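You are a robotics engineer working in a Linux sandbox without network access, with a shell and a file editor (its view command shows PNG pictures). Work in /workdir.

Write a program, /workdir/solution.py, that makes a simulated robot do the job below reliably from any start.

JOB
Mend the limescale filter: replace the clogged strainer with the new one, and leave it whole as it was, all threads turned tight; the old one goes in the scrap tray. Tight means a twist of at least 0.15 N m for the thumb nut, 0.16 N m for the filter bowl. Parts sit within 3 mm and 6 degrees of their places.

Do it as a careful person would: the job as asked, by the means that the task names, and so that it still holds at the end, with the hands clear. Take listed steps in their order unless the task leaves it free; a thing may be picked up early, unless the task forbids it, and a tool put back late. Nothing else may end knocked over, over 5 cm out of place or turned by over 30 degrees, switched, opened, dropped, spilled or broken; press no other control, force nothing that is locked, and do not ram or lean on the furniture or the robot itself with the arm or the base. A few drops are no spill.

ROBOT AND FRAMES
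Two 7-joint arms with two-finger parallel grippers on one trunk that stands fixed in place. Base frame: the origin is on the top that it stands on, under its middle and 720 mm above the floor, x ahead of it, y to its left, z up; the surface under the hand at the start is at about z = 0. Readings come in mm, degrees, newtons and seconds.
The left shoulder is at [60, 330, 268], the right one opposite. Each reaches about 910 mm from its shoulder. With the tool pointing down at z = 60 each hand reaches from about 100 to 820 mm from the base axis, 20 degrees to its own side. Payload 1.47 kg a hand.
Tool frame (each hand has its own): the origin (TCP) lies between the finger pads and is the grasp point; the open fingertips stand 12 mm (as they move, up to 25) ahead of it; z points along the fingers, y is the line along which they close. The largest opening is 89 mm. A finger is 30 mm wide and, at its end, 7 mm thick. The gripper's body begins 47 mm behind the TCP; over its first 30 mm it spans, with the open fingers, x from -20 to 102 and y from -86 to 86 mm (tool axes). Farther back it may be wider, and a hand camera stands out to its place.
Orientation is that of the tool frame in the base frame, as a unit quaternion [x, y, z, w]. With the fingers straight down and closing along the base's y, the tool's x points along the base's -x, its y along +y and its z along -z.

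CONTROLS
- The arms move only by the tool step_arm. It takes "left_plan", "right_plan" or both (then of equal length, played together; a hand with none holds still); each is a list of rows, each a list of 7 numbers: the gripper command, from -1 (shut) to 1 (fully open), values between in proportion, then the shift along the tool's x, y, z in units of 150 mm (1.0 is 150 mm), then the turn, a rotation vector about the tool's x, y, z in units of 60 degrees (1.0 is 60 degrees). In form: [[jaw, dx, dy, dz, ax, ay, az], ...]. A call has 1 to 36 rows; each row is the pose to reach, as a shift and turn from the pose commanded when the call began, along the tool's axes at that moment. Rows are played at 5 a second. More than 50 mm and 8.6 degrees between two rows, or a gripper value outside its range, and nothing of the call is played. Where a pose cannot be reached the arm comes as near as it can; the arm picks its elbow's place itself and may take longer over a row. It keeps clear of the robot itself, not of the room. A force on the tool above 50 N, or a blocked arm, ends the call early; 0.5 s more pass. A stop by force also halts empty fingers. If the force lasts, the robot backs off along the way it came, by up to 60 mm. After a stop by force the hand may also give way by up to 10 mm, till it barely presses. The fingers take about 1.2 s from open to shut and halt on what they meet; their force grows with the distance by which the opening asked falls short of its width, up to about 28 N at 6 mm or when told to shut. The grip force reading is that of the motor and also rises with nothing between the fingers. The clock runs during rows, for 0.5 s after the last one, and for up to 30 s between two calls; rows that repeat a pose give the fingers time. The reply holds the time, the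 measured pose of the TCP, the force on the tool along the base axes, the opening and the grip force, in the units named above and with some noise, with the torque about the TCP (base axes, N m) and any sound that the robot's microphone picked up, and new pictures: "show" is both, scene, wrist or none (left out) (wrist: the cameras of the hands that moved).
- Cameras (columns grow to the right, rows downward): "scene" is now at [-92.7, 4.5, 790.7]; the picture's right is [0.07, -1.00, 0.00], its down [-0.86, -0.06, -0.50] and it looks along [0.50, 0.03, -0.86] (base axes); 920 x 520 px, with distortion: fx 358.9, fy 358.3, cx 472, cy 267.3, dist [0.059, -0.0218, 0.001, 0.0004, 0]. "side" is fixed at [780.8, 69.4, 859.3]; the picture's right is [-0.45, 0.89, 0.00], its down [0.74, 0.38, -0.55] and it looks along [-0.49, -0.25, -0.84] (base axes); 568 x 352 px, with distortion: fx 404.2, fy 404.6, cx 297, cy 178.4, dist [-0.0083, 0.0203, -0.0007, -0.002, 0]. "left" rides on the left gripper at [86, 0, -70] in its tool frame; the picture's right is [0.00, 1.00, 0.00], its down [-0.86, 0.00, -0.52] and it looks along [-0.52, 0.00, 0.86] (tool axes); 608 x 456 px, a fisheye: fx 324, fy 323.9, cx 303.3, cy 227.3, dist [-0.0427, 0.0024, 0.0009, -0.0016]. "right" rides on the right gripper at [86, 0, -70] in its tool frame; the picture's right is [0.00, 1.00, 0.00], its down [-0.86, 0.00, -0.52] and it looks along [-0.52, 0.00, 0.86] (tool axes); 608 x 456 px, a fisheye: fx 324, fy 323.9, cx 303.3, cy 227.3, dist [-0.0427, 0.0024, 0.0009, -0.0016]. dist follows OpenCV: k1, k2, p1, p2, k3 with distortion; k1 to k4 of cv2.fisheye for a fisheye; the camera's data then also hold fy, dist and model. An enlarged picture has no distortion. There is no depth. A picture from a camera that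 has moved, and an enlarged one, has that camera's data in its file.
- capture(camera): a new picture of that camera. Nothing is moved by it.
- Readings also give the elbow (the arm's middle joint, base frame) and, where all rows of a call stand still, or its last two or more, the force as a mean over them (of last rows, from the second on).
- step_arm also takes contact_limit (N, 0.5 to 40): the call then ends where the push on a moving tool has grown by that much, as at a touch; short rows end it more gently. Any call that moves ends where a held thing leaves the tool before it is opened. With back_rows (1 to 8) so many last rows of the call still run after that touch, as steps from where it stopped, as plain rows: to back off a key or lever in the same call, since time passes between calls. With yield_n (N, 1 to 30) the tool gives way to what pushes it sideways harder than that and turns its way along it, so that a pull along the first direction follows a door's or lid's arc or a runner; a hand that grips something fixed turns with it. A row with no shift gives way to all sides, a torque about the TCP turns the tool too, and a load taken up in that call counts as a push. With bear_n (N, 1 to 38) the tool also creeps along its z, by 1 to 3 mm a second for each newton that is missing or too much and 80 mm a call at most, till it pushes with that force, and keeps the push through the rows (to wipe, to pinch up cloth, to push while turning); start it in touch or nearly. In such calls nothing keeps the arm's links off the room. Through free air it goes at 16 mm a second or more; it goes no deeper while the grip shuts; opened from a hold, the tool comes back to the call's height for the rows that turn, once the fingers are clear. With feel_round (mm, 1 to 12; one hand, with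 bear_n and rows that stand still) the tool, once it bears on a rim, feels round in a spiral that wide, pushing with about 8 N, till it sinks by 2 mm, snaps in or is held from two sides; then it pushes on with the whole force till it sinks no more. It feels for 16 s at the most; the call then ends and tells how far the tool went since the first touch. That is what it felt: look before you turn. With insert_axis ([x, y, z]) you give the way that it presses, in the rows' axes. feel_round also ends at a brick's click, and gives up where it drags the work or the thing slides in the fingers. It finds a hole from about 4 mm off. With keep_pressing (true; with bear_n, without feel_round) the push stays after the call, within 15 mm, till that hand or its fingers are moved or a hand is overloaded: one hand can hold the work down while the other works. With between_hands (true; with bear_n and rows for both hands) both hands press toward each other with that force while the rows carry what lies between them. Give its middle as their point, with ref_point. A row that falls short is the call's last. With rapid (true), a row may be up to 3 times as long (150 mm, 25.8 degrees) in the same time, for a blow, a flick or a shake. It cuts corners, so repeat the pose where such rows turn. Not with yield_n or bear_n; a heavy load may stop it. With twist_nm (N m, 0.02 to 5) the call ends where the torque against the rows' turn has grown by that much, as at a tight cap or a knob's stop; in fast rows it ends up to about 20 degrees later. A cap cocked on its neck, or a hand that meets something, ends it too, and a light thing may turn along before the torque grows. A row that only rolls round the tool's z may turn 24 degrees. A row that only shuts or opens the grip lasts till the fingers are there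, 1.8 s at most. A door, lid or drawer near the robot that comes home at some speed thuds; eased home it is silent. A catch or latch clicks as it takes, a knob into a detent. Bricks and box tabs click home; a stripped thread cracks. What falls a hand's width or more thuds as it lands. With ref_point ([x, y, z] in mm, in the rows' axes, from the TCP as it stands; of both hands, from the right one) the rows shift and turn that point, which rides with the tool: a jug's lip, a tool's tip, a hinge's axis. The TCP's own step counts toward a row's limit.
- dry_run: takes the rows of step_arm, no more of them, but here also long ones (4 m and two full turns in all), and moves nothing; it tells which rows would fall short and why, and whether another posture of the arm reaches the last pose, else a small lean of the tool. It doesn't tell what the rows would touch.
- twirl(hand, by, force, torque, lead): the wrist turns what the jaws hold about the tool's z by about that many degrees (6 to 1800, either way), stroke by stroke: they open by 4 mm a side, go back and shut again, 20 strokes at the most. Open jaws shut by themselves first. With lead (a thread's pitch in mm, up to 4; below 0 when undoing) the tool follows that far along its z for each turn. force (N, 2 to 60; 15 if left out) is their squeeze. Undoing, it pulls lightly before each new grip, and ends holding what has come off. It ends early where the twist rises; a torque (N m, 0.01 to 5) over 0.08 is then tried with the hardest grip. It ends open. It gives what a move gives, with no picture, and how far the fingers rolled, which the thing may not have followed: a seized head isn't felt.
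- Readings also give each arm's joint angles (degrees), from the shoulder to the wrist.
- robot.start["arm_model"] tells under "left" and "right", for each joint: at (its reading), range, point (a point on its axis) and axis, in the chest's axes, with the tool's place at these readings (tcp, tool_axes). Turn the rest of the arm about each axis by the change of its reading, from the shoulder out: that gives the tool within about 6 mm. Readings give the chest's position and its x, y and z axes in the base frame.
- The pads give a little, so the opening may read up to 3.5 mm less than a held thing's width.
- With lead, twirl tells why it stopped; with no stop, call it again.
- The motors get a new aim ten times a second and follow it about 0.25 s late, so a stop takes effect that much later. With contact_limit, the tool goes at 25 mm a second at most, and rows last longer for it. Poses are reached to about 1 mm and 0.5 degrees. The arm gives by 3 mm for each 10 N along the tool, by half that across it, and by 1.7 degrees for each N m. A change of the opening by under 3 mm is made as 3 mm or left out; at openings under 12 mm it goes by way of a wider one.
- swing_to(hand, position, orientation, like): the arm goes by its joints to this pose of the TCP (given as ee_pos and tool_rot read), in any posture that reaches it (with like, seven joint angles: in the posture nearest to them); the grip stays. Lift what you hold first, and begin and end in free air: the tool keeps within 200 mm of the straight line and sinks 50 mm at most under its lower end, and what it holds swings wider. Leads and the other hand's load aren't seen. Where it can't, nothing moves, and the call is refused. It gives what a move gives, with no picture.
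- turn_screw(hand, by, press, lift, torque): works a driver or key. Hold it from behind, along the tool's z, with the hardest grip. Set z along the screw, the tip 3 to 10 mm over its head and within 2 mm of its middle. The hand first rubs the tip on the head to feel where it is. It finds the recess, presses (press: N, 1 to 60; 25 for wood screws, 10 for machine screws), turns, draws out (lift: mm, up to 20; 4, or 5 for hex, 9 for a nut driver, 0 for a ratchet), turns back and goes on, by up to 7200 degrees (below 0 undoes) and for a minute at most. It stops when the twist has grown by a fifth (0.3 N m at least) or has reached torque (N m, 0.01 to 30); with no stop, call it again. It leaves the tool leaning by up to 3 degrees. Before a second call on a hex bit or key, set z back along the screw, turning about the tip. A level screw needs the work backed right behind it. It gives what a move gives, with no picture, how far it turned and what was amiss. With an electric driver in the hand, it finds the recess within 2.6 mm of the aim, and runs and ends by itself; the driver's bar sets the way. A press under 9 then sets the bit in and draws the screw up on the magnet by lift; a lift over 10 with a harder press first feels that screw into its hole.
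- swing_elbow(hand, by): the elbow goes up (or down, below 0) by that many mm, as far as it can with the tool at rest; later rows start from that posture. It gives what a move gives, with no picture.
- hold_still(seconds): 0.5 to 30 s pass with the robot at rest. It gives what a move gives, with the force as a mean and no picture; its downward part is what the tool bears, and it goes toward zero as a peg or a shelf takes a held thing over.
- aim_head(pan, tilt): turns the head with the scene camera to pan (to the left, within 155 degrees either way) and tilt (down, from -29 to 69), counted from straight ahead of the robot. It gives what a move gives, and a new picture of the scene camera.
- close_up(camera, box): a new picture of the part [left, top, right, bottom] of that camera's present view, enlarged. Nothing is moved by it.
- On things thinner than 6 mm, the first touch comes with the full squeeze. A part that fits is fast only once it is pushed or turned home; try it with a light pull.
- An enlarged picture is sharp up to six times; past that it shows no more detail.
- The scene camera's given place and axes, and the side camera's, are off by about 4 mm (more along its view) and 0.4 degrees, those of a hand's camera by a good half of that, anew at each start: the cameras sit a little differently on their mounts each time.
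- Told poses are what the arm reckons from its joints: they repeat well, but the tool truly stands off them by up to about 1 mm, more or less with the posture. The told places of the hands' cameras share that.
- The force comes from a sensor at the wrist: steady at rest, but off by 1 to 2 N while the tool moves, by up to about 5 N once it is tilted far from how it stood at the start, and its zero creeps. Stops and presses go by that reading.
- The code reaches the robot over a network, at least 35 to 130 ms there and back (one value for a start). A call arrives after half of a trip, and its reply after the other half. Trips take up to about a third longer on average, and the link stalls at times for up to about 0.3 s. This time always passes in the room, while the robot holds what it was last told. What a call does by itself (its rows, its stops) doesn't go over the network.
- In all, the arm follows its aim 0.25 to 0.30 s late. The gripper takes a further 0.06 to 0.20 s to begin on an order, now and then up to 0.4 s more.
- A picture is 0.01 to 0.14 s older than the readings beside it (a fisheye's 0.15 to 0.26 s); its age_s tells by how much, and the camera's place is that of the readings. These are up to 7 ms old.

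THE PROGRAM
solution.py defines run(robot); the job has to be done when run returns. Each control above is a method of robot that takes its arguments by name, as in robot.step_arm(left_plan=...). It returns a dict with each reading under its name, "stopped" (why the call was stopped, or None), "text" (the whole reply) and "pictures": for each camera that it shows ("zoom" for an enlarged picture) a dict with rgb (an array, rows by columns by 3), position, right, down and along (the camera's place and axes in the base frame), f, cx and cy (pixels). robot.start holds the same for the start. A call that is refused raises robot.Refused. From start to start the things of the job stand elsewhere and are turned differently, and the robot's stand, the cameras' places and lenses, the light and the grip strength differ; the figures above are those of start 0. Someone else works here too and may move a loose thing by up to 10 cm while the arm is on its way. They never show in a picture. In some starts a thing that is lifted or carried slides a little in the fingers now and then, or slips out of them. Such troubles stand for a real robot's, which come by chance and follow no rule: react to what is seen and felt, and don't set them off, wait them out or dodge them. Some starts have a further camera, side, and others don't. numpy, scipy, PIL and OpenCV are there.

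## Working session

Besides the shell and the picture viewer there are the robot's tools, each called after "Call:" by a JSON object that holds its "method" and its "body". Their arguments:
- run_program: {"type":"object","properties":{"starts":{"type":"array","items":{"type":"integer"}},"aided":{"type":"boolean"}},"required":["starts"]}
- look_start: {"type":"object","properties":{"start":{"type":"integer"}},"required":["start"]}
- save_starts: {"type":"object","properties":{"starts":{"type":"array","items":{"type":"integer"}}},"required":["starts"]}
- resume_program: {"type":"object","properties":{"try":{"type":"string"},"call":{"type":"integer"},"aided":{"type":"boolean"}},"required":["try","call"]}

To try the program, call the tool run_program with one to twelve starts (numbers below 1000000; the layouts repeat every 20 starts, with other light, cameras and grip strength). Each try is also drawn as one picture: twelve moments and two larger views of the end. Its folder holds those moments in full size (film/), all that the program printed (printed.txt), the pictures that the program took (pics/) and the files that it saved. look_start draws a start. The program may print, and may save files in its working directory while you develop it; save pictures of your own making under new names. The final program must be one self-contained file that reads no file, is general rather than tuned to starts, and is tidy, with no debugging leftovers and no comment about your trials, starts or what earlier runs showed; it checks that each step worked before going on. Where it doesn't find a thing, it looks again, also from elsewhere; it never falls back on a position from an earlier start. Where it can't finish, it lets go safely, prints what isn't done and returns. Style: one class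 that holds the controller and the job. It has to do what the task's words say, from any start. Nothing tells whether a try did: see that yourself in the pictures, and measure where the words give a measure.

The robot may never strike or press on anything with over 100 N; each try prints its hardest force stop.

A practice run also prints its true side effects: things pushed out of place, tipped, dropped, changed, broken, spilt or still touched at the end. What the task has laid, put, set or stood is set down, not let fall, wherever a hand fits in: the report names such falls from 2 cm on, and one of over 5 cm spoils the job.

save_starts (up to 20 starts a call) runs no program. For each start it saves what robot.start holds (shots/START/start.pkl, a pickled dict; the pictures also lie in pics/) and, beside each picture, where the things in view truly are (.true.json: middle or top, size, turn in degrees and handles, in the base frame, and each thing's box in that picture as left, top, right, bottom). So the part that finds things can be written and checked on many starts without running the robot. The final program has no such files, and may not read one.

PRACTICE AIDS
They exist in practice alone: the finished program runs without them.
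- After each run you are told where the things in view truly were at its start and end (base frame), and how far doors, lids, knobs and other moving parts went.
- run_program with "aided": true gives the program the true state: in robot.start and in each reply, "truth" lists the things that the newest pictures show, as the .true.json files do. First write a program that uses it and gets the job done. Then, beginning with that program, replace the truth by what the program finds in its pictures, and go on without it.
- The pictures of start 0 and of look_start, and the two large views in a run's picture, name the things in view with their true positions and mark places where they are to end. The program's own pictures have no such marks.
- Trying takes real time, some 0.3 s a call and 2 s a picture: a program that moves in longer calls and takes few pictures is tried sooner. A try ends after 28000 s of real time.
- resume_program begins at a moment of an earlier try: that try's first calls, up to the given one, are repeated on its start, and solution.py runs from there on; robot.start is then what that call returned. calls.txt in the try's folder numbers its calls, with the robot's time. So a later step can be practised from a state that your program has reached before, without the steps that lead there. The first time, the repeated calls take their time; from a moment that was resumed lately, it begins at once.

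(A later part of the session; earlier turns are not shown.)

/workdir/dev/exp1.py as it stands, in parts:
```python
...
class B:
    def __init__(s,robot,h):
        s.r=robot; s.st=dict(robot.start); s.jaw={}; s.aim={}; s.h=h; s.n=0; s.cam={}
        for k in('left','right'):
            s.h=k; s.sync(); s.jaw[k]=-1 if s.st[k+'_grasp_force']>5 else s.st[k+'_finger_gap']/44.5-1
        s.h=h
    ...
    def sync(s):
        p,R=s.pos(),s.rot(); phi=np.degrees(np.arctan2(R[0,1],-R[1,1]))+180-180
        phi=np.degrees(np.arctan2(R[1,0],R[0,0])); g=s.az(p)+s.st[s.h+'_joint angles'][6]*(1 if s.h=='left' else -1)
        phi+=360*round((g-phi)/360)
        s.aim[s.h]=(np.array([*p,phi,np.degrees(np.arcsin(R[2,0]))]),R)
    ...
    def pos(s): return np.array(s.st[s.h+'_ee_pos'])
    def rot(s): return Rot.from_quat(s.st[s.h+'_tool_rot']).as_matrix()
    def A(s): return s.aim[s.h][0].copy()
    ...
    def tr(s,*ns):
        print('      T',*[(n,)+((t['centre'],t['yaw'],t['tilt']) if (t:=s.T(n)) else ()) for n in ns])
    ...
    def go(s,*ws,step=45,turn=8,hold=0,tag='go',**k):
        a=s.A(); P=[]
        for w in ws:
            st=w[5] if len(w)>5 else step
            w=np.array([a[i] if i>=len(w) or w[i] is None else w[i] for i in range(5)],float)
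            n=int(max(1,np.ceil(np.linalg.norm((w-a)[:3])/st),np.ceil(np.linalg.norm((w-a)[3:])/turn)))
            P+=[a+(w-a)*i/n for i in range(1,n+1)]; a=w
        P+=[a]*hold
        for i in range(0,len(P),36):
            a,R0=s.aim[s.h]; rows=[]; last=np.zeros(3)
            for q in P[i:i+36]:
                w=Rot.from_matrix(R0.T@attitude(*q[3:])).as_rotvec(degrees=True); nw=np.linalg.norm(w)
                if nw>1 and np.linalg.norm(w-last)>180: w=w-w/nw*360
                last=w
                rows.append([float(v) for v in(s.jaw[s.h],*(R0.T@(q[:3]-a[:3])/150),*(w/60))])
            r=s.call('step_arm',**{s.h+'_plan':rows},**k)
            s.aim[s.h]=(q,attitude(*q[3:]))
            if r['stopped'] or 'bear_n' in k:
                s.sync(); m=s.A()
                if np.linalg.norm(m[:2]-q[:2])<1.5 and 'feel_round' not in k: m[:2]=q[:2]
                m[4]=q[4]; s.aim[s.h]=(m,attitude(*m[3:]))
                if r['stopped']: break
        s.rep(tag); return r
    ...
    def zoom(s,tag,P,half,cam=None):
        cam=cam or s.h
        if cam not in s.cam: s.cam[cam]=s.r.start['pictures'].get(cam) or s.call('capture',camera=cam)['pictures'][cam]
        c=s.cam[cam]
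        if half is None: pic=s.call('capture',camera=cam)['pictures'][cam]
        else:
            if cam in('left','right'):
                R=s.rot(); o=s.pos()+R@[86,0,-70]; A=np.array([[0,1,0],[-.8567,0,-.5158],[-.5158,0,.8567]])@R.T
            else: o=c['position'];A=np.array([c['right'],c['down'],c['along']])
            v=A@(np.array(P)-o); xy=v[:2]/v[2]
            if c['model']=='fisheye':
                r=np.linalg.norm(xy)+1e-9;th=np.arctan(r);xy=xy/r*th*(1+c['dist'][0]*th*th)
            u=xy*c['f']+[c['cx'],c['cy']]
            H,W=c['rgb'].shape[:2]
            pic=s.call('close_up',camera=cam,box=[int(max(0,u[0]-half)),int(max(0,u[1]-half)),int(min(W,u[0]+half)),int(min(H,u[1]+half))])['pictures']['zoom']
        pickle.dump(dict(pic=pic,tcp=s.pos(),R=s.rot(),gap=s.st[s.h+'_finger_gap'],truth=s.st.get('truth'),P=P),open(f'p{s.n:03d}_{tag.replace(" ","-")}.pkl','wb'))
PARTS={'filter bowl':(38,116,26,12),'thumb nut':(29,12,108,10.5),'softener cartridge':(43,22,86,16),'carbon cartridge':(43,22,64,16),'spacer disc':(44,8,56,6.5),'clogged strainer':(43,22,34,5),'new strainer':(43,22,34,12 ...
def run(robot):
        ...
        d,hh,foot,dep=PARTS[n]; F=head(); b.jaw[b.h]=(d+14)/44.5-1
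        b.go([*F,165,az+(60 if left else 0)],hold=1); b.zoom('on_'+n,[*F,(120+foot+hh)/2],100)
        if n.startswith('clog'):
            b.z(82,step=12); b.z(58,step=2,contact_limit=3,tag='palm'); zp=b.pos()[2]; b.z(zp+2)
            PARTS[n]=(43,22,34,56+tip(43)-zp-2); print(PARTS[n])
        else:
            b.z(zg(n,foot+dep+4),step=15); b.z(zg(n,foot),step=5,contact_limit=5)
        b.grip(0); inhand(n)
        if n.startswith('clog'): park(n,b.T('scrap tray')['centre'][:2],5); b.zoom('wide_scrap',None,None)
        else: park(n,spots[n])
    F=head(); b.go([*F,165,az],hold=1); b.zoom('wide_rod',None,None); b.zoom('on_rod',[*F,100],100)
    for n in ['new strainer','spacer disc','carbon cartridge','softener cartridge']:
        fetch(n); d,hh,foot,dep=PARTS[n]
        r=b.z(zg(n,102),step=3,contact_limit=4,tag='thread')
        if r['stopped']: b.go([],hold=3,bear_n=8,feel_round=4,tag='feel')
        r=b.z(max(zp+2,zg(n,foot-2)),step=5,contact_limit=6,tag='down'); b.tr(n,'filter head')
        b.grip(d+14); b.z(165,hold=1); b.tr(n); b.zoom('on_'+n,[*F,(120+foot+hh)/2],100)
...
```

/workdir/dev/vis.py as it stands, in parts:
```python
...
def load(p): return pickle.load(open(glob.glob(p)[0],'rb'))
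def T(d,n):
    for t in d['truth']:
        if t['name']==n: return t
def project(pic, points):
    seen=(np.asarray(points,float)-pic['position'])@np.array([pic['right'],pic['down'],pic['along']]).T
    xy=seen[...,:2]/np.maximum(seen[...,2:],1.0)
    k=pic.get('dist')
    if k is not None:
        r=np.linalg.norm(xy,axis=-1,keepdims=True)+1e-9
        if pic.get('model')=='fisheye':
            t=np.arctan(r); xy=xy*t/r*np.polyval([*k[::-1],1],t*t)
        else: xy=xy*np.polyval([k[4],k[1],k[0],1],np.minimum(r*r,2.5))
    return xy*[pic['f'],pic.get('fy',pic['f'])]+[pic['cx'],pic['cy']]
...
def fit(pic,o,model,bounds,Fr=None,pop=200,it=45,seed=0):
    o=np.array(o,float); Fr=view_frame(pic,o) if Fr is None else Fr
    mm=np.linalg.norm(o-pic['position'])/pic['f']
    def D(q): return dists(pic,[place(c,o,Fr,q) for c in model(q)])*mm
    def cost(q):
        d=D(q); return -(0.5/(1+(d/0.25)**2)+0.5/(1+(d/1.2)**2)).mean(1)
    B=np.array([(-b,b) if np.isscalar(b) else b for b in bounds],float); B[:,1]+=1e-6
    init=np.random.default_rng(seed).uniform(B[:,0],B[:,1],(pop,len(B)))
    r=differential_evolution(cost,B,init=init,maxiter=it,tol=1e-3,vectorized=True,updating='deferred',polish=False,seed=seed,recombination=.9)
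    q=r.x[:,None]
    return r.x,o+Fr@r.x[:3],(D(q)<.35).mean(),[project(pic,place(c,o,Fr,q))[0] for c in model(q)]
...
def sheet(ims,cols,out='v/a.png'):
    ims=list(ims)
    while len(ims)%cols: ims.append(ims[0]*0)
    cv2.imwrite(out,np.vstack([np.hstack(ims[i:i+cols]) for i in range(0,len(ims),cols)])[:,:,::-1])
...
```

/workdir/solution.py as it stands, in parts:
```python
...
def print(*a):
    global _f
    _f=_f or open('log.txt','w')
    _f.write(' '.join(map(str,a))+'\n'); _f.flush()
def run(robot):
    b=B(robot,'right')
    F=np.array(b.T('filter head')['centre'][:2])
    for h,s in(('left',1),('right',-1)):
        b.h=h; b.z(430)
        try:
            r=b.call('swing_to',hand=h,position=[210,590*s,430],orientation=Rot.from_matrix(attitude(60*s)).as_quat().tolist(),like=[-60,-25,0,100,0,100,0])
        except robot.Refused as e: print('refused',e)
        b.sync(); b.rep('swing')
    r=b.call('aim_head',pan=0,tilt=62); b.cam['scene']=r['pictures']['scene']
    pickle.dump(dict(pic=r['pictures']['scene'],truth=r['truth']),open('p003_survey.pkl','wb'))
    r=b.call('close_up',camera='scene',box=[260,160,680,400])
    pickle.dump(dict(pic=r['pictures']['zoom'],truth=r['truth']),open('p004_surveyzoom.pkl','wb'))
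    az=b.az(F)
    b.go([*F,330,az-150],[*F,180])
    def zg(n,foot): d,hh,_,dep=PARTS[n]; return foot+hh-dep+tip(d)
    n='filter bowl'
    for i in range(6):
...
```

```bash
cd /workdir && cat > dev/main.py <<'E'
"""Mend the limescale filter: swap its clogged strainer for the new one and close it up tight.

Lengths are in mm and angles in degrees. A hand pose is [x, y, z, yaw, lean]: yaw is the
direction of the tool's x (the camera's side), lean its tilt about the line the fingers close on.
"""
from types import SimpleNamespace

import cv2
import numpy as np
from scipy.optimize import differential_evolution, least_squares
from scipy.spatial.transform import Rotation

SIDES = {'left': 1, 'right': -1}
FLIP = np.diag([1.0, -1.0, -1.0])
REACH = (235.0, 700.0)      # from the shoulder, with the fingers straight down
ROLL = 150.0                # the wrist's roll, either way from its middle
ROD_TOP = 120.0
LOWEST_ON_ROD = 74.8        # TCP height at which the palm just clears the rod
TRAVEL_Z = 190.0
TRAY_FLOOR = 5.0
CELL = 5.0                  # of the map of the table
MAP_MIDDLE, MAP_HALF = np.array([350.0, 0.0]), 650.0
EDGE_BINS = 12
TRIES = 6

# How a thing looks from afar: rows of (colour class, height, inner radius, outer radius).
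FILTER_LOOK = (('bluish', 98, 0, 16), ('other', 140, 0, 16), ('other', 5, 36, 48),
               ('wood', 0, 88, 100))
SCRAP_LOOK = (('red', 22, 0, 60), ('red', 22, 52, 62), ('wood', 10, 90, 102))
SPARES_LOOK = (('pale', 14, 0, 55), ('pale', 14, 47, 57), ('wood', 8, 82, 94),
               ('wood', 8, 82, 94), ('hole', 27, 0, 30))


class FilterMender:
    """The controller of the robot and the job it does. A step that fails raises RuntimeError."""

    def __init__(self, robot):
        self.robot = robot
        self.state = dict(robot.start)
        self.hand = 'right'
        self.aim = self.command = None      # the wanted pose; (position, axes) last commanded
        self.opening = 89.0
        self.lens = None                    # the hand camera in the tool's frame, as told
        self.mount = np.zeros(6)            # its true shift and turn from there
        self.scale = 1.0                    # how much larger than told its lens shows things
        self.axis = self.scrap = self.spares = None
        self.cells = self.grid(MAP_MIDDLE, MAP_HALF, CELL)
        self.bare = self.grid([250, 0], 200, 10).reshape(-1, 3)
        self.margin = None                  # of each cell from the edge of the open table
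        self.held = None
        self.bowl = self.part('filter bowl', 'pale', 18.1, 116.3, 26, 12, pitch=2.0, turns=3)
        self.nut = self.part('thumb nut', 'green', 14.55, 12, 108, 10.5, pitch=1.25, turns=6)
        self.softener = self.part('softener cartridge', 'blue', 21.5, 22, 86, 16)
        self.carbon = self.part('carbon cartridge', 'black', 21.5, 22, 64, 16)
        self.spacer = self.part('spacer disc', 'yellow', 22.25, 8, 56, 6.5)
        self.old = self.part('clogged strainer', 'tan', 21.5, 22, 34, 14)
        self.new = self.part('new strainer', 'white', 21.5, 22, 34, 10)
        self.parts = [self.bowl, self.nut, self.softener, self.carbon, self.spacer,
                      self.old, self.new]

    # ------------------------------------------------------------------ shapes

    def part(self, name, colour, radius, height, seat, depth, pitch=0.0, turns=0):
        """Describe a part: seat is the height of its foot in the filter, depth how far the
        fingertips reach below its top, and place where its foot is (None: in the filter)."""
        look = [(colour, height, 8, radius - 2), ('hole', height, 0, 5),
                ('edge', height, radius - 2, radius + 1)]
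        if height > 100:
            outline = [self.lobes(radius - 1, 0), self.lobes(radius, -1, 108)]
            look = [(colour, height, 0, 16), ('edge', height, 16, 19), ('other', 80, 0, 26),
                    ('other', 8, 0, 28), ('wood', 0, 38, 48)]
        elif pitch:
            outline = [self.lobes(radius - 0.6, 0), self.lobes(radius, -0.6, 108),
                       self.ring(4.7, 0, count=16)]
        else:
            outline = [self.ring(radius - 0.6, 0), self.ring(radius, -0.6, 125, 32),
                       self.ring(6.15, 0, count=20), self.ring(-5.55, -0.6, 120, 12)]
        return SimpleNamespace(
            name=name, colour=colour, radius=radius, height=height, seat=seat, depth=depth,
            pitch=pitch, turns=turns, girth=30.0 if height > 100 else radius,
            outline=np.concatenate(outline), look=look, place=None, offset=None, tilt=0.0)

    @staticmethod
    def ring(radius, z, reach=180, count=48):
        """Short pieces of a level circle, within reach degrees of the side facing the camera."""
        angle = np.radians((np.arange(count)[:, None] + 0.5) * 2 * reach / count - reach + [-1, 1])
        return np.stack([radius * np.cos(angle), radius * np.sin(angle), z + 0 * angle], -1)

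    @staticmethod
    def lobes(radius, z, reach=180):
        """Short pieces of the outline of a ten-lobed grip: each flute's floor and rising side."""
        angle = np.radians(np.arange(-reach, reach, 36)[:, None] + np.linspace(0, 18, 5))
        radius = radius * np.array([0.92, 0.917, 0.92, 0.957, 1])
        line = np.stack([radius * np.cos(angle), radius * np.sin(angle), z + 0 * angle], -1)
        return np.stack([line[:, :-1], line[:, 1:]], 2).reshape(-1, 2, 3)

    @staticmethod
    def flanks(radius, low, high, count=6):
        """Short pieces of the two sides of an upright cylinder."""
        z = np.linspace(low, high, count + 1)
        return np.array([[[0, side * radius, z[i]], [0, side * radius, z[i + 1]]]
                         for i in range(count) for side in (1, -1)])

    @staticmethod
    def grid(middle, half, step):
        ticks = np.arange(-half, half + step / 2, step)
        x, y = np.meshgrid(middle[0] + ticks, middle[1] + ticks, indexing='ij')
        return np.dstack([x, y, 0 * x])

    @staticmethod
    def apart(a, b):
        """Level distance between points."""
        return np.linalg.norm(np.asarray(a)[..., :2] - np.asarray(b)[..., :2], axis=-1)

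    @staticmethod
    def attitude(yaw, lean=0.0):
        return Rotation.from_euler('ZY', [yaw, -lean], degrees=True).as_matrix() @ FLIP

    @staticmethod
    def fingertip(gap):
        """How far the fingertips stand ahead of the TCP: they swing on 55 mm links."""
        return np.sqrt(55 ** 2 - (gap / 2 - 9.035) ** 2) - 30.04

    # ------------------------------------------------------------------ moving

    def call(self, control, **arguments):
        reply = getattr(self.robot, control)(**arguments)
        self.state.update(reply)
        return reply

    def read(self, name):
        return np.array(self.state[f'{self.hand}_{name}'], float)

    def tool_axes(self):
        return Rotation.from_quat(self.read('tool_rot')).as_matrix()

    def shoulder(self, hand):
        point = self.robot.start['arm_model'][hand]['point'][1]
        return self.state['chest position'] + point @ np.array(self.state['chest axes'])

    def bearing(self, point):
        """The yaw at which the wrist is in the middle of its roll over this point."""
        x, y = np.asarray(point)[:2] - self.shoulder(self.hand)[:2]
        return np.degrees(np.arctan2(y, x))

    def measured_pose(self):
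        position, axes = self.read('ee_pos'), self.tool_axes()
        wrist = self.bearing(position) + self.read('joint angles')[6] * SIDES[self.hand]
        yaw = np.degrees(np.arctan2(axes[0, 1], -axes[1, 1]))
        lean = np.degrees(np.arctan2(axes[2, 0], -axes[2, 2]))
        return np.array([*position, wrist + (yaw - wrist + 180) % 360 - 180, lean])

    def use(self, hand):
        self.hand = hand
        self.aim = self.measured_pose()
        self.command = (self.read('ee_pos'), self.tool_axes())

    def go(self, *goals, step=40.0, turn=8.0, rest=0, **options):
        """Move through the poses (None keeps a value); return why the move stopped, if it did."""
        path = [self.aim]
        for goal in goals:
            start, end = path[-1], path[-1].copy()
            for index, value in enumerate(goal):
                end[index] = end[index] if value is None else value
            rows = max(np.linalg.norm((end - start)[:3]) / step,
                       np.linalg.norm((end - start)[3:]) / turn, 1)
            path += list(np.linspace(start, end, int(np.ceil(rows)) + 1)[1:])
        path += [path[-1]] * rest
        for first in range(1, len(path), 36):
            stopped = self.play(path[first:first + 36], options)
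            if stopped:
                return stopped
        if rest and not options:
            self.trim()
        return None

    def play(self, poses, options):
        """Play the poses in one call, and keep track of what the arm was last told."""
        origin, axes = self.command
        rows, last = [], np.zeros(3)
        for pose in poses:
            turn = Rotation.from_matrix(axes.T @ self.attitude(*pose[3:])).as_rotvec(degrees=True)
            if np.linalg.norm(turn - last) > 180:
                turn -= 360 * turn / np.linalg.norm(turn)
            last = turn
            shift = (pose[:3] - origin) @ axes
            rows.append(np.r_[self.opening / 44.5 - 1, shift / 150, turn / 60].tolist())
        stopped = self.call('step_arm', **{f'{self.hand}_plan': rows}, **options)['stopped']
        measured, aim = self.measured_pose(), poses[-1].copy()
        if stopped:
            line = np.linspace([self.aim, *poses[:-1]], poses, 100).reshape(-1, 5)
            aim = line[np.linalg.norm(line - measured, axis=1).argmin()]
        if 'bear_n' in options:
            aim[2] = measured[2]
        astray = np.abs(measured - aim).max() > 4
        self.aim, self.command = aim, (aim[:3], self.attitude(*aim[3:]))
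        if astray or 'feel_round' in options:
            self.use(self.hand)
        if self.held and not self.grips(self.held):
            raise RuntimeError(f'the {self.held.name} slipped out of the fingers')
        if (astray or stopped) and not options:
            raise RuntimeError(stopped or 'the arm fell short of its pose')
        return stopped

    def trim(self):
        """At rest in free air, let the readings correct the reckoned command by half."""
        origin, axes = self.command
        error = Rotation.from_matrix(axes.T @ self.tool_axes()).as_rotvec()
        self.command = ((origin + self.read('ee_pos')) / 2,
                        axes @ Rotation.from_rotvec(error / 2).as_matrix())

    def to_height(self, z, **options):
        return self.go([None, None, z], **options)

    def set_jaws(self, opening):
        self.opening = opening
        self.go([])

    def grips(self, part):
        return abs(self.read('finger_gap') - (2 * part.radius - 0.8)) < 3

    def travel(self, pose, rest=1):
        """Rise until all that hangs from the hand clears the work, cross over, and come down."""
        hanging = self.held.offset[2] + self.held.height if self.held else 0
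        z = max(TRAVEL_Z, ROD_TOP + 12 + hanging, pose[2])
        roll = np.clip(self.aim[3] - self.bearing(self.aim), -ROLL, ROLL)
        near_yaw = self.bearing(pose) + roll
        if abs(pose[3] - near_yaw) > 70:
            self.go([None, None, max(z, self.aim[2])], [*pose[:2], z, near_yaw, 0])
            self.go([None, None, None, pose[3]], turn=23)
        self.go([None, None, max(z, self.aim[2])], [*pose[:2], z, *pose[3:]], pose, rest=rest)

    def park(self, hand, swing=85):
        """Put an empty hand up beside its shoulder, out of the head camera's view."""
        self.use(hand)
        self.to_height(430)
        yaw = swing * SIDES[hand]
        position = self.shoulder(hand) + self.attitude(yaw) @ [280, 0, -160]
        try:
            self.call('swing_to', hand=hand, position=position.tolist(),
                      orientation=Rotation.from_matrix(self.attitude(yaw)).as_quat().tolist(),
                      like=[-swing, -30, 0, 110, 0, 100, 0])
        except self.robot.Refused:
            self.travel([*position, yaw, 0])
        self.use(hand)

    # ------------------------------------------------------------------ pictures

    @staticmethod
    def project(picture, points):
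        axes = np.array([picture['right'], picture['down'], picture['along']])
        seen = (np.asarray(points, float) - picture['position']) @ axes.T
        xy = seen[..., :2] / np.maximum(seen[..., 2:], 1.0)
        k = picture.get('dist')
        if k is not None:
            r = np.linalg.norm(xy, axis=-1, keepdims=True) + 1e-9
            if picture.get('model') == 'fisheye':
                xy = xy * np.arctan(r) / r * np.polyval([*k[::-1], 1], np.arctan(r) ** 2)
            else:
                xy = xy * np.polyval([k[4], k[1], k[0], 1], np.minimum(r * r, 2.5))
        return xy * [picture['f'], picture.get('fy', picture['f'])] + [picture['cx'], picture['cy']]

    def sample(self, picture, image, points):
        """The image's values where the points appear; zero outside of it."""
        column, row = np.moveaxis(np.rint(self.project(picture, points)).astype(int), -1, 0)
        inside = (column >= 0) & (column < image.shape[1]) & (row >= 0) & (row < image.shape[0])
        return image[row * inside, column * inside] * inside

    @staticmethod
    def remount(picture, axes, mount):
        """The picture with its camera shifted and turned on the tool whose axes are given."""
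        turn = axes @ Rotation.from_rotvec(mount[3:6], degrees=True).as_matrix() @ axes.T
        moved = {key: turn @ picture[key] for key in ('right', 'down', 'along')}
        return {**picture, **moved, 'position': picture['position'] + axes @ mount[:3]}

    def wide_view(self):
        picture = self.call('capture', camera=self.hand)['pictures'][self.hand]
        axes = self.tool_axes()
        self.lens = {**picture, **{key: picture[key] @ axes for key in ('right', 'down', 'along')},
                     'position': (picture['position'] - self.read('ee_pos')) @ axes}
        return self.remount(picture, axes, self.mount)

    def close_view(self, point, half):
        """An enlarged picture of what lies within half of the point."""
        axes = self.tool_axes()
        point = (point - self.read('ee_pos')) @ axes
        half = self.lens['f'] * half / np.linalg.norm(point - self.lens['position'])
        size = np.array(self.lens['rgb'].shape[1::-1])
        half = min(half, size.min() / 2)
        middle = np.clip(self.project(self.lens, point), half, size - half)
        box = np.r_[middle - half, middle + half].astype(int).tolist()
        picture = self.call('close_up', camera=self.hand, box=box)['pictures']['zoom']
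        return self.remount(picture, axes, self.mount)

    def colours(self, picture):
        """Masks of the colour classes, judged against the table's wood in the same picture."""
        if 'colours' in picture:
            return picture['colours']
        logs = np.log(cv2.GaussianBlur(picture['rgb'].astype(np.float32), (0, 0), 0.8) + 8)
        red, light, blue = np.moveaxis(logs, -1, 0)
        hue = np.degrees(np.arctan2(light - blue, red - light))
        chroma = np.hypot(light - blue, red - light)
        table = np.array([self.sample(picture, image, self.bare) for image in (hue, chroma, light)])
        table = table[:, (np.abs(table[0] - 60) < 30) & (table[1] > 0.25) & (table[2] > 4)]
        wood = np.median(table, axis=1) if table.size else (60, 0.55, 5)
        off, rich, bright = hue - wood[0], chroma / wood[1], light - wood[2]
        woody = (np.abs(off + 2) < 14) & (rich > 0.7) & (rich < 1.7) & (bright > -1.5)
        steps = cv2.morphologyEx(logs, cv2.MORPH_GRADIENT, np.ones((3, 3))).max(-1)
        pits = cv2.morphologyEx(light, cv2.MORPH_BLACKHAT, np.ones((31, 31)))
        picture['colours'] = dict(
            wood=woody, other=~woody, edge=steps > 0.1, hole=pits > 0.35,
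            red=(np.abs(hue) < 25) & (chroma > 0.45),
            yellow=(off > 9) & (off < 50) & (rich > 1.05),
            green=(np.abs(hue - 145) < 45) & (chroma > 0.12),
            blue=(hue < -90) & (chroma > 0.2),
            bluish=blue - red > -0.05,
            black=(bright < -0.35) & (rich < 0.6),
            tan=(np.abs(off) < 20) & (rich > 0.4),
            pale=(rich < 0.7) & (bright > -0.8),
            white=(rich < 0.55) & (bright > -0.6))
        return picture['colours']

    def locate(self, picture, look, middle, half, step=2.0):
        """The places within half of the middle that best match a look, as (score, place)."""
        grid = self.grid(middle, half, step) + [0, 0, middle[2]]
        score = 1.0
        for colour, z, inner, outer in look:
            view = self.sample(picture, self.colours(picture)[colour], grid + [0, 0, z])
            radius = self.apart(self.grid([0, 0], step * np.ceil(outer / step), step), [0, 0])
            kernel = ((radius >= inner) & (radius <= outer)).astype(np.float32)
            share = cv2.filter2D(view.astype(np.float32), -1, kernel / kernel.sum())
            score = score * np.maximum(share, 0) ** (1 / len(look))
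        found = []
        for _ in range(3):
            best = np.unravel_index(score.argmax(), score.shape)
            found.append((score[best], grid[best]))
            score = score * (self.apart(grid, grid[best]) > 30)
        return found

    @staticmethod
    def edge_gaps(picture):
        """For each direction, every pixel's distance from the nearest edge running that way."""
        if 'gaps' not in picture:
            smooth = cv2.GaussianBlur(picture['rgb'].astype(np.float32) * 8, (0, 0), 1.3)
            dx, dy = cv2.Sobel(smooth, -1, 1, 0), cv2.Sobel(smooth, -1, 0, 1)
            strongest = np.hypot(dx, dy).argmax(2)[..., None]
            dx, dy = (np.take_along_axis(d, strongest, 2)[..., 0] for d in (dx, dy))
            grain = float(np.median(np.hypot(dx, dy)))
            edges = cv2.Canny(dx.astype(np.int16), dy.astype(np.int16), 1.8 * grain, 3.5 * grain,
                              L2gradient=True) > 0
            normal = np.arctan2(dy, dx)
            picture['gaps'] = np.array([cv2.distanceTransform(
                (~edges | (np.abs(np.cos(normal - way)) > 0.33)).astype(np.uint8), cv2.DIST_L2, 5)
                for way in np.arange(EDGE_BINS) * np.pi / EDGE_BINS])
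        return picture['gaps']

    def fit(self, picture, outline, origin, shift, tilt=(0, 0), spin=0, size=0, frame=None):
        """Lay an outline on the picture's edges, searching the given spans round the origin.

        Spans are along and about the frame's axes (x to the camera and z up, if none is given).
        The result's match is the share of the outline that lies on an edge.
        """
        origin = np.asarray(origin, float)
        sight = picture['position'] - origin
        if frame is None:
            frame = Rotation.from_euler('z', np.arctan2(sight[1], sight[0])).as_matrix()
        gaps = self.edge_gaps(picture)

        def misses(trials):
            turns = frame @ Rotation.from_euler('XYZ', trials[:, 3:6], degrees=True).as_matrix()
            turns = turns * (self.scale + trials[:, 6, None, None])
            points = outline.reshape(-1, 3) @ turns.transpose(0, 2, 1)
            pixels = self.project(picture, points + (origin + trials[:, :3] @ frame.T)[:, None])
            column, row = np.rint((pixels[:, ::2] + pixels[:, 1::2]) / 2).astype(int).T
            across, down = (pixels[:, 1::2] - pixels[:, ::2]).T
            way = np.rint(np.arctan2(down, across) * EDGE_BINS / np.pi).astype(int) % EDGE_BINS
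            inside = (column >= 0) & (column < gaps.shape[2]) & (row >= 0) & (row < gaps.shape[1])
            gap = np.where(inside, gaps[way, row * inside, column * inside], 99)
            return np.minimum(gap, 99) * np.linalg.norm(sight) / picture['f']

        def cost(trials):
            square = misses(trials.T * spans) ** 2
            return -(1 / (1 + square / 0.06) + 1 / (1 + square / 1.5)).mean(0)

        spans = np.array([*shift, *tilt, spin, size], float)
        best = spans * differential_evolution(
            cost, [(-1, 1)] * 7, init=np.random.default_rng(0).uniform(-1, 1, (150, 7)),
            maxiter=70, tol=2e-3, recombination=0.9, vectorized=True, updating='deferred',
            polish=False, seed=0).x
        return SimpleNamespace(point=origin + frame @ best[:3], tilt=best[3:5],
                               size=self.scale + best[6], match=(misses(best[None]) < 0.35).mean())

    def fit_part(self, picture, part, top, shift, **spans):
        """Find the part's top face near the given point; None if it isn't there."""
        found = self.fit(picture, part.outline, top, shift, spin=20 * bool(part.pitch), **spans)
        face = found.point + self.ring(part.radius * 0.7, 0, 140)[:, 0]
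        coloured = self.sample(picture, self.colours(picture)[part.colour], face).mean()
        return found if found.match > 0.42 and (coloured > 0.3 or found.match > 0.7
                                                and part.pitch) else None

    # ------------------------------------------------------------------ the table

    def survey(self):
        """Find the filter and both trays, map the open table and choose the arm to work with."""
        looks = dict(axis=FILTER_LOOK, scrap=SCRAP_LOOK, spares=SPARES_LOOK)
        wood = np.zeros(self.cells.shape[:2], bool)
        for swing, pan in ((85, 0), (110, 25), (60, -25)):
            for hand in SIDES:
                self.park(hand, swing)
            pictures = [self.call('aim_head', pan=pan, tilt=62)['pictures']['scene']]
            wood |= self.sample(pictures[0], self.colours(pictures[0])['wood'], self.cells)
            if pan and 'side' in self.robot.start['pictures']:
                pictures.append(self.call('capture', camera='side')['pictures']['side'])
            for name, look in list(looks.items()):
                score, place = max((self.locate(picture, look, [*MAP_MIDDLE, 0], 480, 3.0)[0]
                                    for picture in pictures), key=lambda found: found[0])
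                if score > 0.3:
                    setattr(self, name, place)
                    del looks[name]
            if not looks:
                self.map_table(wood, pictures[0]['position'])
                self.use(min(SIDES, key=self.strain))
                self.new.place = self.spares + [0, 0, TRAY_FLOOR]
                return
        raise RuntimeError('the filter and both trays are not all in sight')

    def strain(self, hand):
        """How near to the ends of its reach this arm would have to work."""
        span = self.apart([self.axis, self.scrap, self.spares], self.shoulder(hand))
        return max(np.maximum(REACH[0] + 100 - span, span - REACH[1]) + [60, 0, 0])

    def map_table(self, wood, eye):
        """Measure each cell's distance from the edge of the open table, negative beyond it."""
        self.bare = self.cells[wood & (self.apart(self.cells, self.axis) < 400)]
        behind = self.axis + (self.axis - eye) * 150 / (eye[2] - 150)
        for middle, radius in ((self.axis, 90), (self.scrap, 98), (self.spares, 88),
                               ((self.axis + behind) / 2, 48), (behind, 36)):
            wood = wood | (self.apart(self.cells, middle) < radius)
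        table = cv2.morphologyEx(wood.astype(np.uint8), cv2.MORPH_CLOSE, np.ones((3, 3)))
        table = cv2.morphologyEx(table, cv2.MORPH_OPEN,
                                 cv2.getStructuringElement(cv2.MORPH_ELLIPSE, (23, 23)))
        self.margin = CELL * (cv2.distanceTransform(table, cv2.DIST_L2, 5)
                              - cv2.distanceTransform(1 - table, cv2.DIST_L2, 5))

    def loose_parts(self, but):
        return [part for part in self.parts if part.place is not None and part is not but]

    def free_spot(self, part):
        """The nearest place to the filter with room for the part and for the hand round it."""
        tall = part is self.bowl
        span = self.apart(self.cells, self.shoulder(self.hand))
        keep_off = [(self.axis, 175 if tall else 130), (self.state['chest position'], 190),
                    (self.scrap, 160 if tall else 120), (self.spares, 160 if tall else 115)]
        keep_off += [(self.shoulder(hand), 200) for hand in SIDES]
        keep_off += [(other.place, 150 if tall or other is self.bowl else 80)
                     for other in self.loose_parts(part)]
        room = np.min([self.apart(self.cells, point) - distance for point, distance in keep_off]
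                      + [self.margin - 80, span - REACH[0] - 30, REACH[1] - 30 - span], axis=0)
        merit = 20 * np.minimum(room, 0) - self.apart(self.cells, self.axis)
        return self.cells[np.unravel_index(merit.argmax(), merit.shape)].copy()

    def clearance(self, pose, part):
        """The least room between the hand, open round the part, and the things about it."""
        jaw = part.radius + 7
        boxes = (((-15, 15), (jaw, jaw + 8), (22, 22)), ((-15, 15), (jaw, jaw + 22), (-10, -10)),
                 ((-15, 15), (jaw, 86), (-40, -40)), ((-20, 20), (0, 86), (-47, -77)),
                 ((20, 102), (0, 45), (-47, -77)), ((-50, 115), (0, 50), (-90, -200)))
        hull = np.concatenate([np.stack(np.meshgrid(*(np.linspace(*span, 4) for span in box)), -1)
                               .reshape(-1, 3) for box in boxes])
        hull = pose[:3] + np.r_[hull, hull * [1, -1, 1]] @ self.attitude(*pose[3:]).T
        things = [(other.place, other.girth, other.height) for other in self.loose_parts(part)]
        if self.apart(pose, self.axis) > 30:
            things += [(self.axis, 70, 26), (self.axis, 24, ROD_TOP)]
        things += [(tray, 70, height) for tray, height in ((self.scrap, 26), (self.spares, 16))
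                   if self.apart(pose, tray) > 60]
        things += [(self.state['chest position'], 70, 900)]
        things += [(self.shoulder(hand), 70, 300) for hand in SIDES]
        room = [np.maximum(self.apart(hull, middle) - radius, hull[:, 2] - height)
                for middle, radius, height in things]
        cell = np.rint((hull[:, :2] - self.cells[0, 0, :2]) / CELL).astype(int)
        margin = self.margin[tuple(np.clip(cell, 0, len(self.margin) - 1).T)]
        return np.min([*room, margin + hull[:, 2] / 2.2])

    def pose_at(self, point, offset, part, leans=(0,)):
        """The best hand pose that brings the given point of the tool's frame to this point."""
        roll_now = self.aim[3] - self.bearing(self.aim)
        options = []
        for lean in leans:
            for roll in np.arange(-135, 136, 15):
                yaw = self.bearing(point) + roll
                axes = self.attitude(yaw, lean)
                pose = np.array([*(point - axes @ offset), yaw, lean])
                span = self.apart(pose[:3] - 200 * axes[:, 2], self.shoulder(self.hand))
                cost = (20 * max(REACH[0] - span, span - REACH[1], 0) + 4 * abs(lean)
                        - 10 * min(self.clearance(pose, part), 20)
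                        + 0.1 * abs(roll - roll_now) + 0.12 * abs(roll))
                options.append((cost, pose))
        return min(options, key=lambda option: option[0])[1]

    # ------------------------------------------------------------------ finding things

    def outlooks(self, place):
        """Wide pictures of the surroundings of a place: first from here, then from elsewhere."""
        yield self.wide_view()
        shoulder = self.shoulder(self.hand)
        for side, roll in ((0, -70), (0, 110), (130, 20), (-130, 20), (260, -110), (-260, 70)):
            spot = place + self.attitude(self.bearing(place))[:, 1] * side - shoulder
            span = np.linalg.norm(spot[:2])
            spot = shoulder + spot * np.clip(span, REACH[0] + 60, REACH[1] - 80) / span
            self.travel([*spot[:2], 340 if side else 270, self.bearing(spot) + roll, 0], rest=2)
            yield self.wide_view()

    def relocate(self, look, place, name):
        """Find the filter or a tray anew, round the place where it last was."""
        for picture in self.outlooks(place):
            score, found = self.locate(picture, look, place, 200)[0]
            if score > 0.6:
                return found
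        raise RuntimeError(f'the {name} is not in sight')

    def calibrate(self):
        """Find the filter's axis and how the hand camera truly sits, from views of the knob."""
        top = self.bowl.seat + self.bowl.height
        self.mount, self.scale = np.zeros(6), 1.0
        self.travel([*self.axis[:2], 230, self.bearing(self.axis) - 120, 0], rest=2)
        self.axis = self.relocate(FILTER_LOOK, self.axis, 'filter')
        self.travel([*self.axis[:2], 230, self.bearing(self.axis) - 120, 0])
        views = []
        for z, roll in ((230, -120), (230, 0), (230, 120), (165, 120), (165, 0), (165, -120)):
            self.go([None, None, z, self.bearing(self.axis) + roll], step=20, turn=23, rest=3)
            picture = self.close_view(self.axis + [0, 0, top], 38)
            knob = self.fit_part(picture, self.bowl, self.axis + [0, 0, top], (14, 14, 0), size=0.1)
            if knob:
                views.append((picture, self.tool_axes(), knob))
            elif not views and roll > 0:
                break
        if len(views) < 5:
            raise RuntimeError('the knob of the filter bowl is not in sight')

        def errors(guess):
            misses = [(self.project(self.remount(picture, axes, guess), [*guess[6:], top])
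                       - self.project(picture, knob.point))
                      * np.linalg.norm(knob.point - picture['position']) / picture['f'] / 0.15
                      for picture, axes, knob in views]
            return np.concatenate([*misses, guess[:3] / 3, guess[3:6] / 0.25])

        result = least_squares(errors, [*self.mount, *self.axis[:2]], loss='soft_l1', f_scale=2)
        if np.abs(result.fun).max() > 6:
            raise RuntimeError('the views of the knob disagree')
        self.mount, self.axis = result.x[:6], np.append(result.x[6:], 0)
        self.scale = np.mean([knob.size * (1 - self.mount[2] / (picture['position'][2] - top))
                              for picture, _, knob in views])

    def sight_axis(self):
        """Measure the filter's axis from above it, following the filter if it has been moved."""
        body = [self.ring(32.7, 24.8, 130, 30), self.ring(31.5, 26, 130, 30),
                self.ring(25.5, 26, 70, 14), self.ring(24.9, 34, 100, 20)]
        rod = [self.ring(3, ROD_TOP, count=20), self.ring(4, ROD_TOP - 1, 100, 10),
               self.flanks(4, 110, 118, 4), self.flanks(5, 88, 107)]
        for _ in range(3):
            picture = self.close_view(self.axis + [0, 0, 78], 58)
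            head = self.fit(picture, np.concatenate(body + rod), self.axis, (12, 12, 0))
            if head.match > 0.35:
                tip = self.fit(picture, np.concatenate(rod), head.point, (0.8, 0.8, 0))
                self.axis = tip.point if tip.match > 0.5 else head.point
                return picture
            place = self.relocate(FILTER_LOOK[2:] + (('yellow', 26, 25, 32),), self.axis, 'filter')
            self.axis = place
            self.travel(self.pose_at(place + [0, 0, 260], np.zeros(3), self.new), rest=2)
        raise RuntimeError('the filter head is not in sight')

    def find_in_filter(self, part):
        """Look into the filter; the middle of the part's top if it is there, else None."""
        home = part.seat + part.height
        self.travel(self.pose_at(self.axis + [0, 0, TRAVEL_Z], np.zeros(3), part), rest=2)
        if part is self.bowl:
            picture = self.close_view(self.axis + [0, 0, home], 38)
        else:
            picture = self.sight_axis()
        for rise in (0, 6) if part.pitch else (0, 12, (ROD_TOP - part.seat) / 2):
            found = self.fit_part(picture, part, self.axis + [0, 0, home + rise],
                                  (0.6, 1, rise + 2), tilt=(min(rise, 10),) * 2)
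            if found:
                return np.array([*self.axis[:2], found.point[2]])
        return None

    def find_on_table(self, part):
        """Find a loose part, wherever it has got to, and come to rest just above it."""
        top = self.hover(part)
        if top is not None:
            return top
        last = part.place * [1, 1, 0]
        for picture in self.outlooks(last):
            for score, place in self.locate(picture, part.look, last, 320):
                if score < 0.35 or self.apart(place, self.axis) < 30:
                    continue
                top = place + [0, 0, part.height + 2]
                found = self.fit_part(self.close_view(top, 50), part, top, (10, 10, 3))
                if found:
                    part.place = found.point - [0, 0, part.height]
                    top = self.hover(part)
                    if top is not None:
                        return top
                    break
        raise RuntimeError(f'the {part.name} is not in sight')

    def hover(self, part):
        """Go above the place of a loose part; the middle of its top if it is there, else None."""
        top = part.place + [0, 0, part.height]
        self.opening = 2 * part.radius + 14
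        self.travel(self.grasp_pose(part, top) + [0, 0, 50, 0, 0], rest=2)
        found = self.fit_part(self.close_view(top, 42), part, top, (14, 14, 7))
        if not found:
            return None
        part.place = found.point - [0, 0, part.height]
        return found.point

    def sight_held(self):
        """Measure how the held part sits in the fingers."""
        part, origin, axes = self.held, self.read('ee_pos'), self.tool_axes()
        top = origin + axes @ part.offset
        frame = axes @ FLIP @ Rotation.from_euler('y', part.tilt, degrees=True).as_matrix()
        picture = self.close_view(top, 36)
        fits = [self.fit_part(picture, part, top, (span, 1.5, span), tilt=(0, 2.5 * span),
                              frame=frame) for span in (2, 10)]
        if not any(fits):
            raise RuntimeError(f'the {part.name} is not seen in the fingers')
        found = max(filter(None, fits), key=lambda fit: fit.match)
        part.offset = (found.point - origin) @ axes * [1, 0, 1]
        part.tilt += found.tilt[1]

    # ------------------------------------------------------------------ handling parts

    def grasp_pose(self, part, top):
        """The hand pose for gripping the part whose top is there; leaning only if it has to."""
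        pads = np.array([0, 0, self.fingertip(2 * part.radius)])
        leans = (0,) if part.place is None else (0, 12, -12, 24, -24)
        pose = self.pose_at(top - [0, 0, part.depth], pads, part, leans)
        lowest = top[2] - part.height + 1.5 + 15 * abs(np.sin(np.radians(pose[4])))
        pose[2] += max(0, lowest - (top[2] - part.depth))
        if part.place is None:
            pose[2] = max(pose[2], LOWEST_ON_ROD)
        return pose

    def grasp(self, part, top, pose):
        """Lower the open fingers round the part and shut them."""
        self.opening = 2 * part.radius + 14
        above = pose + [0, 0, part.depth + 8, 0, 0]
        if np.abs(pose - self.aim)[3:].max() > 20:
            self.travel(above + [0, 0, 20, 0, 0], rest=0)
        self.go([*above[:2], None, *above[3:]], above, step=15)
        if self.go(pose, step=5, contact_limit=5):
            if self.aim[2] > pose[2] + 3:
                raise RuntimeError(f'the fingers met something beside the {part.name}')
            self.to_height(self.aim[2] + 1.2)
        self.shut_on(part)
        part.offset = (top - self.aim[:3]) @ self.attitude(*self.aim[3:])
        part.tilt = self.aim[4]

    def shut_on(self, part):
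        self.set_jaws(0)
        if not self.grips(part):
            raise RuntimeError(f'the fingers missed the {part.name}')
        self.held = part

    def release(self):
        part, self.held = self.held, None
        self.set_jaws(2 * part.radius + 12)
        self.trim()

    def regrip(self, part, roll):
        """Take a new hold of a threaded part with the wrist rolled back."""
        self.release()
        self.go([*self.axis[:2], None, None, 0], [None, None, None, self.bearing(self.axis) + roll],
                turn=23.5)
        self.shut_on(part)

    def screw(self, part, by, **options):
        """Roll the wrist (counter-clockwise from above undoes), following the thread."""
        return self.go([None, None, self.aim[2] + part.pitch * by / 360, self.aim[3] + by],
                       **options)

    def comes_off(self):
        """Pull lightly on the held part."""
        z = self.aim[2]
        if not self.to_height(z + 4, step=1.5, contact_limit=4):
            return True
        self.aim[2] = z
        return False

    def unscrew(self, part):
        for _ in range(2 * part.turns + 4):
            self.screw(part, self.bearing(self.axis) + ROLL - self.aim[3], turn=23.5, twist_nm=1.0)
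            if self.comes_off():
                return
            self.regrip(part, -ROLL)
        raise RuntimeError(f'the {part.name} does not come off its thread')

    def take(self, part):
        """Get the part into the hand, out of the filter or from where it lies, and lift it."""
        top = self.find_in_filter(part) if part.place is None else None
        if top is None:
            if part.place is None:
                part.place = self.axis.copy()
            top = self.find_on_table(part)
        pose = self.grasp_pose(part, top)
        threaded = part.pitch and part.place is None
        if threaded:
            pose[3] = self.bearing(self.axis) - ROLL
        self.grasp(part, top, pose)
        if threaded:
            self.unscrew(part)
        if part.place is None:
            self.to_height(ROD_TOP + 8 + part.offset[2] + part.height, step=12, rest=1)
        else:
            self.to_height(self.aim[2] + 35, step=15, rest=1)
        self.sight_held()

    def set_down(self, place):
        """Stand the held part on the place, lowering it until it touches."""
        part = self.held
        for _ in range(3):
            pose = self.pose_at(place + [0, 0, part.height], part.offset, part, (part.tilt,))
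            if np.abs(pose - self.aim)[[0, 1, 3, 4]].max() < 5:
                break
            self.travel(pose + [0, 0, 35, 0, 0])
            self.sight_held()
        self.go(pose + [0, 0, 8, 0, 0], step=10)
        if not self.to_height(pose[2] - 8, step=2, contact_limit=3):
            raise RuntimeError(f'nothing bears the {part.name} here')
        if self.aim[2] > pose[2] + 6:
            raise RuntimeError(f'something lies under the {part.name}')
        part.place = place
        self.release()
        self.to_height(self.aim[2] + 30, step=15)

    def lower_onto_filter(self, foot):
        """Thread the held part over the rod and lower it until its foot is at this height."""
        part = self.held
        above = self.axis + [0, 0, ROD_TOP + 12 + max(part.height, 45)]
        self.travel(self.pose_at(above, part.offset, part), rest=2)
        self.sight_axis()
        self.sight_held()
        if abs(part.tilt) > (1.5 if part.pitch else 8):
            raise RuntimeError(f'the {part.name} sits askew in the fingers')
        lean = part.tilt if abs(part.tilt) > 0.7 else 0.0
        tcp = self.axis + [0, 0, part.height] - self.attitude(self.aim[3], lean) @ part.offset
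        self.go([*tcp[:2], None, None, lean], [None, None, tcp[2] + ROD_TOP + 4], step=15, rest=2)
        end = max(tcp[2] + foot - 3, LOWEST_ON_ROD)
        for _ in range(3):
            self.to_height(end, step=5, contact_limit=4)
            if self.aim[2] < max(tcp[2] + foot, end) + 1.5:
                part.place = None
                return
            self.go([], rest=2, bear_n=8, feel_round=4)
        raise RuntimeError(f'the {part.name} does not go down over the rod')

    def tighten(self, part):
        """Screw the part, which rests on its thread, down until it is tight."""
        turned = 0.0
        for stroke in range(2 * part.turns + 4):
            start = self.aim[3]
            by = self.bearing(self.axis) - ROLL - start
            if turned < 200:
                stopped = self.screw(part, by, turn=16, bear_n=4, twist_nm=0.3)
            else:
                far = turned - by < 360 * part.turns - 200
                stopped = self.screw(part, by, turn=23.5 if far else 7, twist_nm=0.22)
            turned += start - self.aim[3]
            if stopped and self.is_tight():
                return
            self.regrip(part, ROLL)
        raise RuntimeError(f'the {part.name} does not get tight')

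    def is_tight(self):
        """Turn on in small steps until the twist is well over the one asked for."""
        twists = []
        for _ in range(6):
            self.go([None, None, None, self.aim[3] - 3])
            twists.append(self.read('moment')[2])
            if sum(twist > 0.24 for twist in twists) > 1 or twists[-1] > 0.34:
                return True
        return False

    def recover(self):
        """After a setback: note where a lost part went, free the hand and draw it back."""
        part = self.held
        on_axis = self.apart(self.aim, self.axis) < 15
        if part and self.grips(part):
            foot = self.aim[2] - part.offset[2] - part.height
            if not (on_axis and foot < ROD_TOP) or self.comes_off():
                self.to_height(max(self.aim[2], self.aim[2] - foot + ROD_TOP + 8), step=12)
                self.set_down(self.free_spot(part))
                return
        if part:
            part.place = None if on_axis else self.aim[:3] * [1, 1, 0]
            self.release()
        elif self.opening == 0:
            self.set_jaws(min(self.read('finger_gap') + 14, 89))
        self.to_height(max(self.aim[2], TRAVEL_Z), step=20)

    # ------------------------------------------------------------------ the job

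    def lay_aside(self, part):
        self.take(part)
        self.set_down(self.free_spot(part))

    def discard(self, part):
        self.take(part)
        self.travel(self.pose_at(self.scrap + [0, 0, TRAVEL_Z], np.zeros(3), part), rest=2)
        self.scrap = self.relocate(SCRAP_LOOK, self.scrap, 'scrap tray')
        self.set_down(self.scrap + [0, 0, TRAY_FLOOR])

    def is_seated(self, part):
        top = self.find_in_filter(part)
        return top is not None and abs(top[2] - part.seat - part.height) < 2

    def refit(self, part):
        if part.place is None and not part.pitch and self.is_seated(part):
            return
        self.take(part)
        self.lower_onto_filter(part.seat + part.pitch * part.turns)
        if part.pitch:
            self.tighten(part)
        self.release()
        self.to_height(TRAVEL_Z, step=25)
        if not self.is_seated(part):
            raise RuntimeError(f'the {part.name} is not in its seat')

    def attempt(self, step, *arguments):
        for remaining in reversed(range(TRIES)):
            try:
                if remaining < TRIES - 1:
                    self.recover()
                return step(*arguments)
            except (RuntimeError, self.robot.Refused) as trouble:
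                if not remaining:
                    raise
                print(f'Trying again: {trouble}')

    def mend(self):
        above = [self.bowl, self.nut, self.softener, self.carbon, self.spacer]
        steps = [(f'take off the {part.name}', self.lay_aside, part) for part in above]
        steps += [('put the clogged strainer in the scrap tray', self.discard, self.old)]
        steps += [(f'fit the {part.name}', self.refit, part) for part in [self.new, *above[::-1]]]
        try:
            self.survey()
            self.attempt(self.calibrate)
            while steps:
                self.attempt(*steps[0][1:])
                del steps[0]
            print('The filter is mended.')
        except (RuntimeError, self.robot.Refused) as trouble:
            print(f'Stopped: {trouble}. Not done: {"; ".join(step[0] for step in steps)}.')
        self.withdraw()

    def withdraw(self):
        try:
            if self.held or self.opening == 0:
                self.recover()
            self.to_height(max(self.aim[2], 300))
        except (RuntimeError, self.robot.Refused) as trouble:
            print(f'The hand could not be drawn clear: {trouble}')


def run(robot):
    FilterMender(robot).mend()
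E
cat > /tmp/s1.py <<'E'
import sys,time; sys.path.insert(0,'dev')
from vis import load,T,glob,np,cv2,pickle,sheet
import main as M
from types import SimpleNamespace as NS
np.set_printoptions(precision=2,suppress=True,linewidth=200)
st=pickle.load(open('shots/0/start.pkl','rb')); ims=[]
for f in sorted(glob.glob('runs/00[678]_*/p003_survey.pkl')):
    d=load(f); m=M.FilterMender(NS(start=st)); pic=d['pic']; o=[]
    t=time.time()
    for k,look,n in(('axis',M.FILTER_LOOK,'filter head'),('scrap',M.SCRAP_LOOK,'scrap tray'),('spares',M.SPARES_LOOK,'spares tray')):
        r=m.locate(pic,look,[*M.MAP_MIDDLE,0],480,3.); tr=T(d,n); setattr(m,k,r[0][1])
        far=[s for s,p in r if m.apart(p,r[0][1])>70]
        o.append('%s %.2f (%.2f) e%s'%(k,r[0][0],max(far+[0]),(r[0][1][:2]-tr['centre'][:2]).astype(int) if tr else None))
    wood=m.sample(pic,m.colours(pic)['wood'],m.cells); m.map_table(wood,pic['position']); m.hand=min(M.SIDES,key=m.strain)
    im=np.dstack([m.sample(pic,pic['rgb'][...,c],m.cells) for c in range(3)]); im[(m.margin>0)&(m.margin<6)]=(0,255,0); im[(m.margin>6)&~wood]//=2
    im=cv2.resize(im,None,fx=2,fy=2)
    for p in m.parts[:5]:
        p.place=m.free_spot(p); c=(p.place[:2]-m.cells[0,0,:2])/5*2; cv2.circle(im,(int(c[1]),int(c[0])),int(p.girth/2.5),(0,0,255),2)
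    ims.append(im[::-1,::-1][100:420,30:490])
    print(f[5:16],*o,m.hand,'%.1f'%(time.time()-t))
sheet(ims,4)
E
python3 /tmp/s1.py
```

```text
006_start0/ axis 0.96 (0.92) e[-383   83] scrap 0.98 (0.00) eNone spares 0.66 (0.59) eNone left 0.8
006_start8/ axis 0.96 (0.93) e[-211 -130] scrap 0.99 (0.00) eNone spares 0.62 (0.60) e[ -22 -144] right 0.7
007_start1/ axis 0.96 (0.92) e[-237 -145] scrap 0.99 (0.00) eNone spares 0.63 (0.61) eNone right 0.6
007_start10 axis 0.92 (0.89) e[-272   73] scrap 0.91 (0.00) eNone spares 0.60 (0.58) eNone left 0.7
007_start12 axis 0.96 (0.94) e[-361   80] scrap 0.93 (0.00) eNone spares 0.63 (0.61) eNone right 0.6
007_start13 axis 0.96 (0.91) e[-204 -129] scrap 0.99 (0.00) eNone spares 0.65 (0.64) eNone right 0.7
007_start15 axis 0.95 (0.00) e[-403   71] scrap 0.99 (0.00) eNone spares 0.64 (0.58) eNone right 0.6
007_start16 axis 0.96 (0.93) e[-335    2] scrap 0.77 (0.00) eNone spares 0.61 (0.57) eNone right 0.7
007_start17 axis 0.96 (0.94) e[-389   51] scrap 1.00 (0.00) eNone spares 0.70 (0.62) eNone right 0.8
007_start19 axis 0.93 (0.92) e[-293   74] scrap 0.99 (0.00) eNone spares 0.58 (0.57) eNone left 0.7
007_start2/ axis 0.96 (0.94) e[-334  110] scrap 0.56 (0.00) eNone spares 0.77 (0.60) eNone right 0.6
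007_start3/ axis 0.94 (0.93) e[-503  116] scrap 0.90 (0.00) eNone spares 0.66 (0.59) eNone right 0.6
007_start7/ axis 0.95 (0.93) e[-311   40] scrap 0.97 (0.00) eNone spares 0.61 (0.60) eNone right 0.7
007_start9/ axis 0.96 (0.91) e[-209 -132] scrap 1.00 (0.00) eNone spares 0.63 (0.62) eNone right 0.7
008_start11 axis 0.96 (0.91) e[-302   93] scrap 0.93 (0.00) eNone spares 0.67 (0.65) eNone right 0.7
008_start14 axis 0.96 (0.00) e[-203 -128] scrap 0.99 (0.00) eNone spares 0.61 (0.60) eNone right 0.7
008_start18 axis 0.96 (0.95) e[-375  108] scrap 0.95 (0.00) eNone spares 0.63 (0.61) eNone right 0.8
008_start2/ axis 0.96 (0.94) e[-334  107] scrap 0.93 (0.00) eNone spares 0.78 (0.59) eNone right 0.7
008_start4/ axis 0.95 (0.94) e[-351  117] scrap 0.94 (0.00) eNone spares 0.62 (0.60) eNone right 0.7
008_start5/ axis 0.96 (0.93) e[-200 -129] scrap 0.99 (0.00) eNone spares 0.61 (0.61) eNone left 0.7
```

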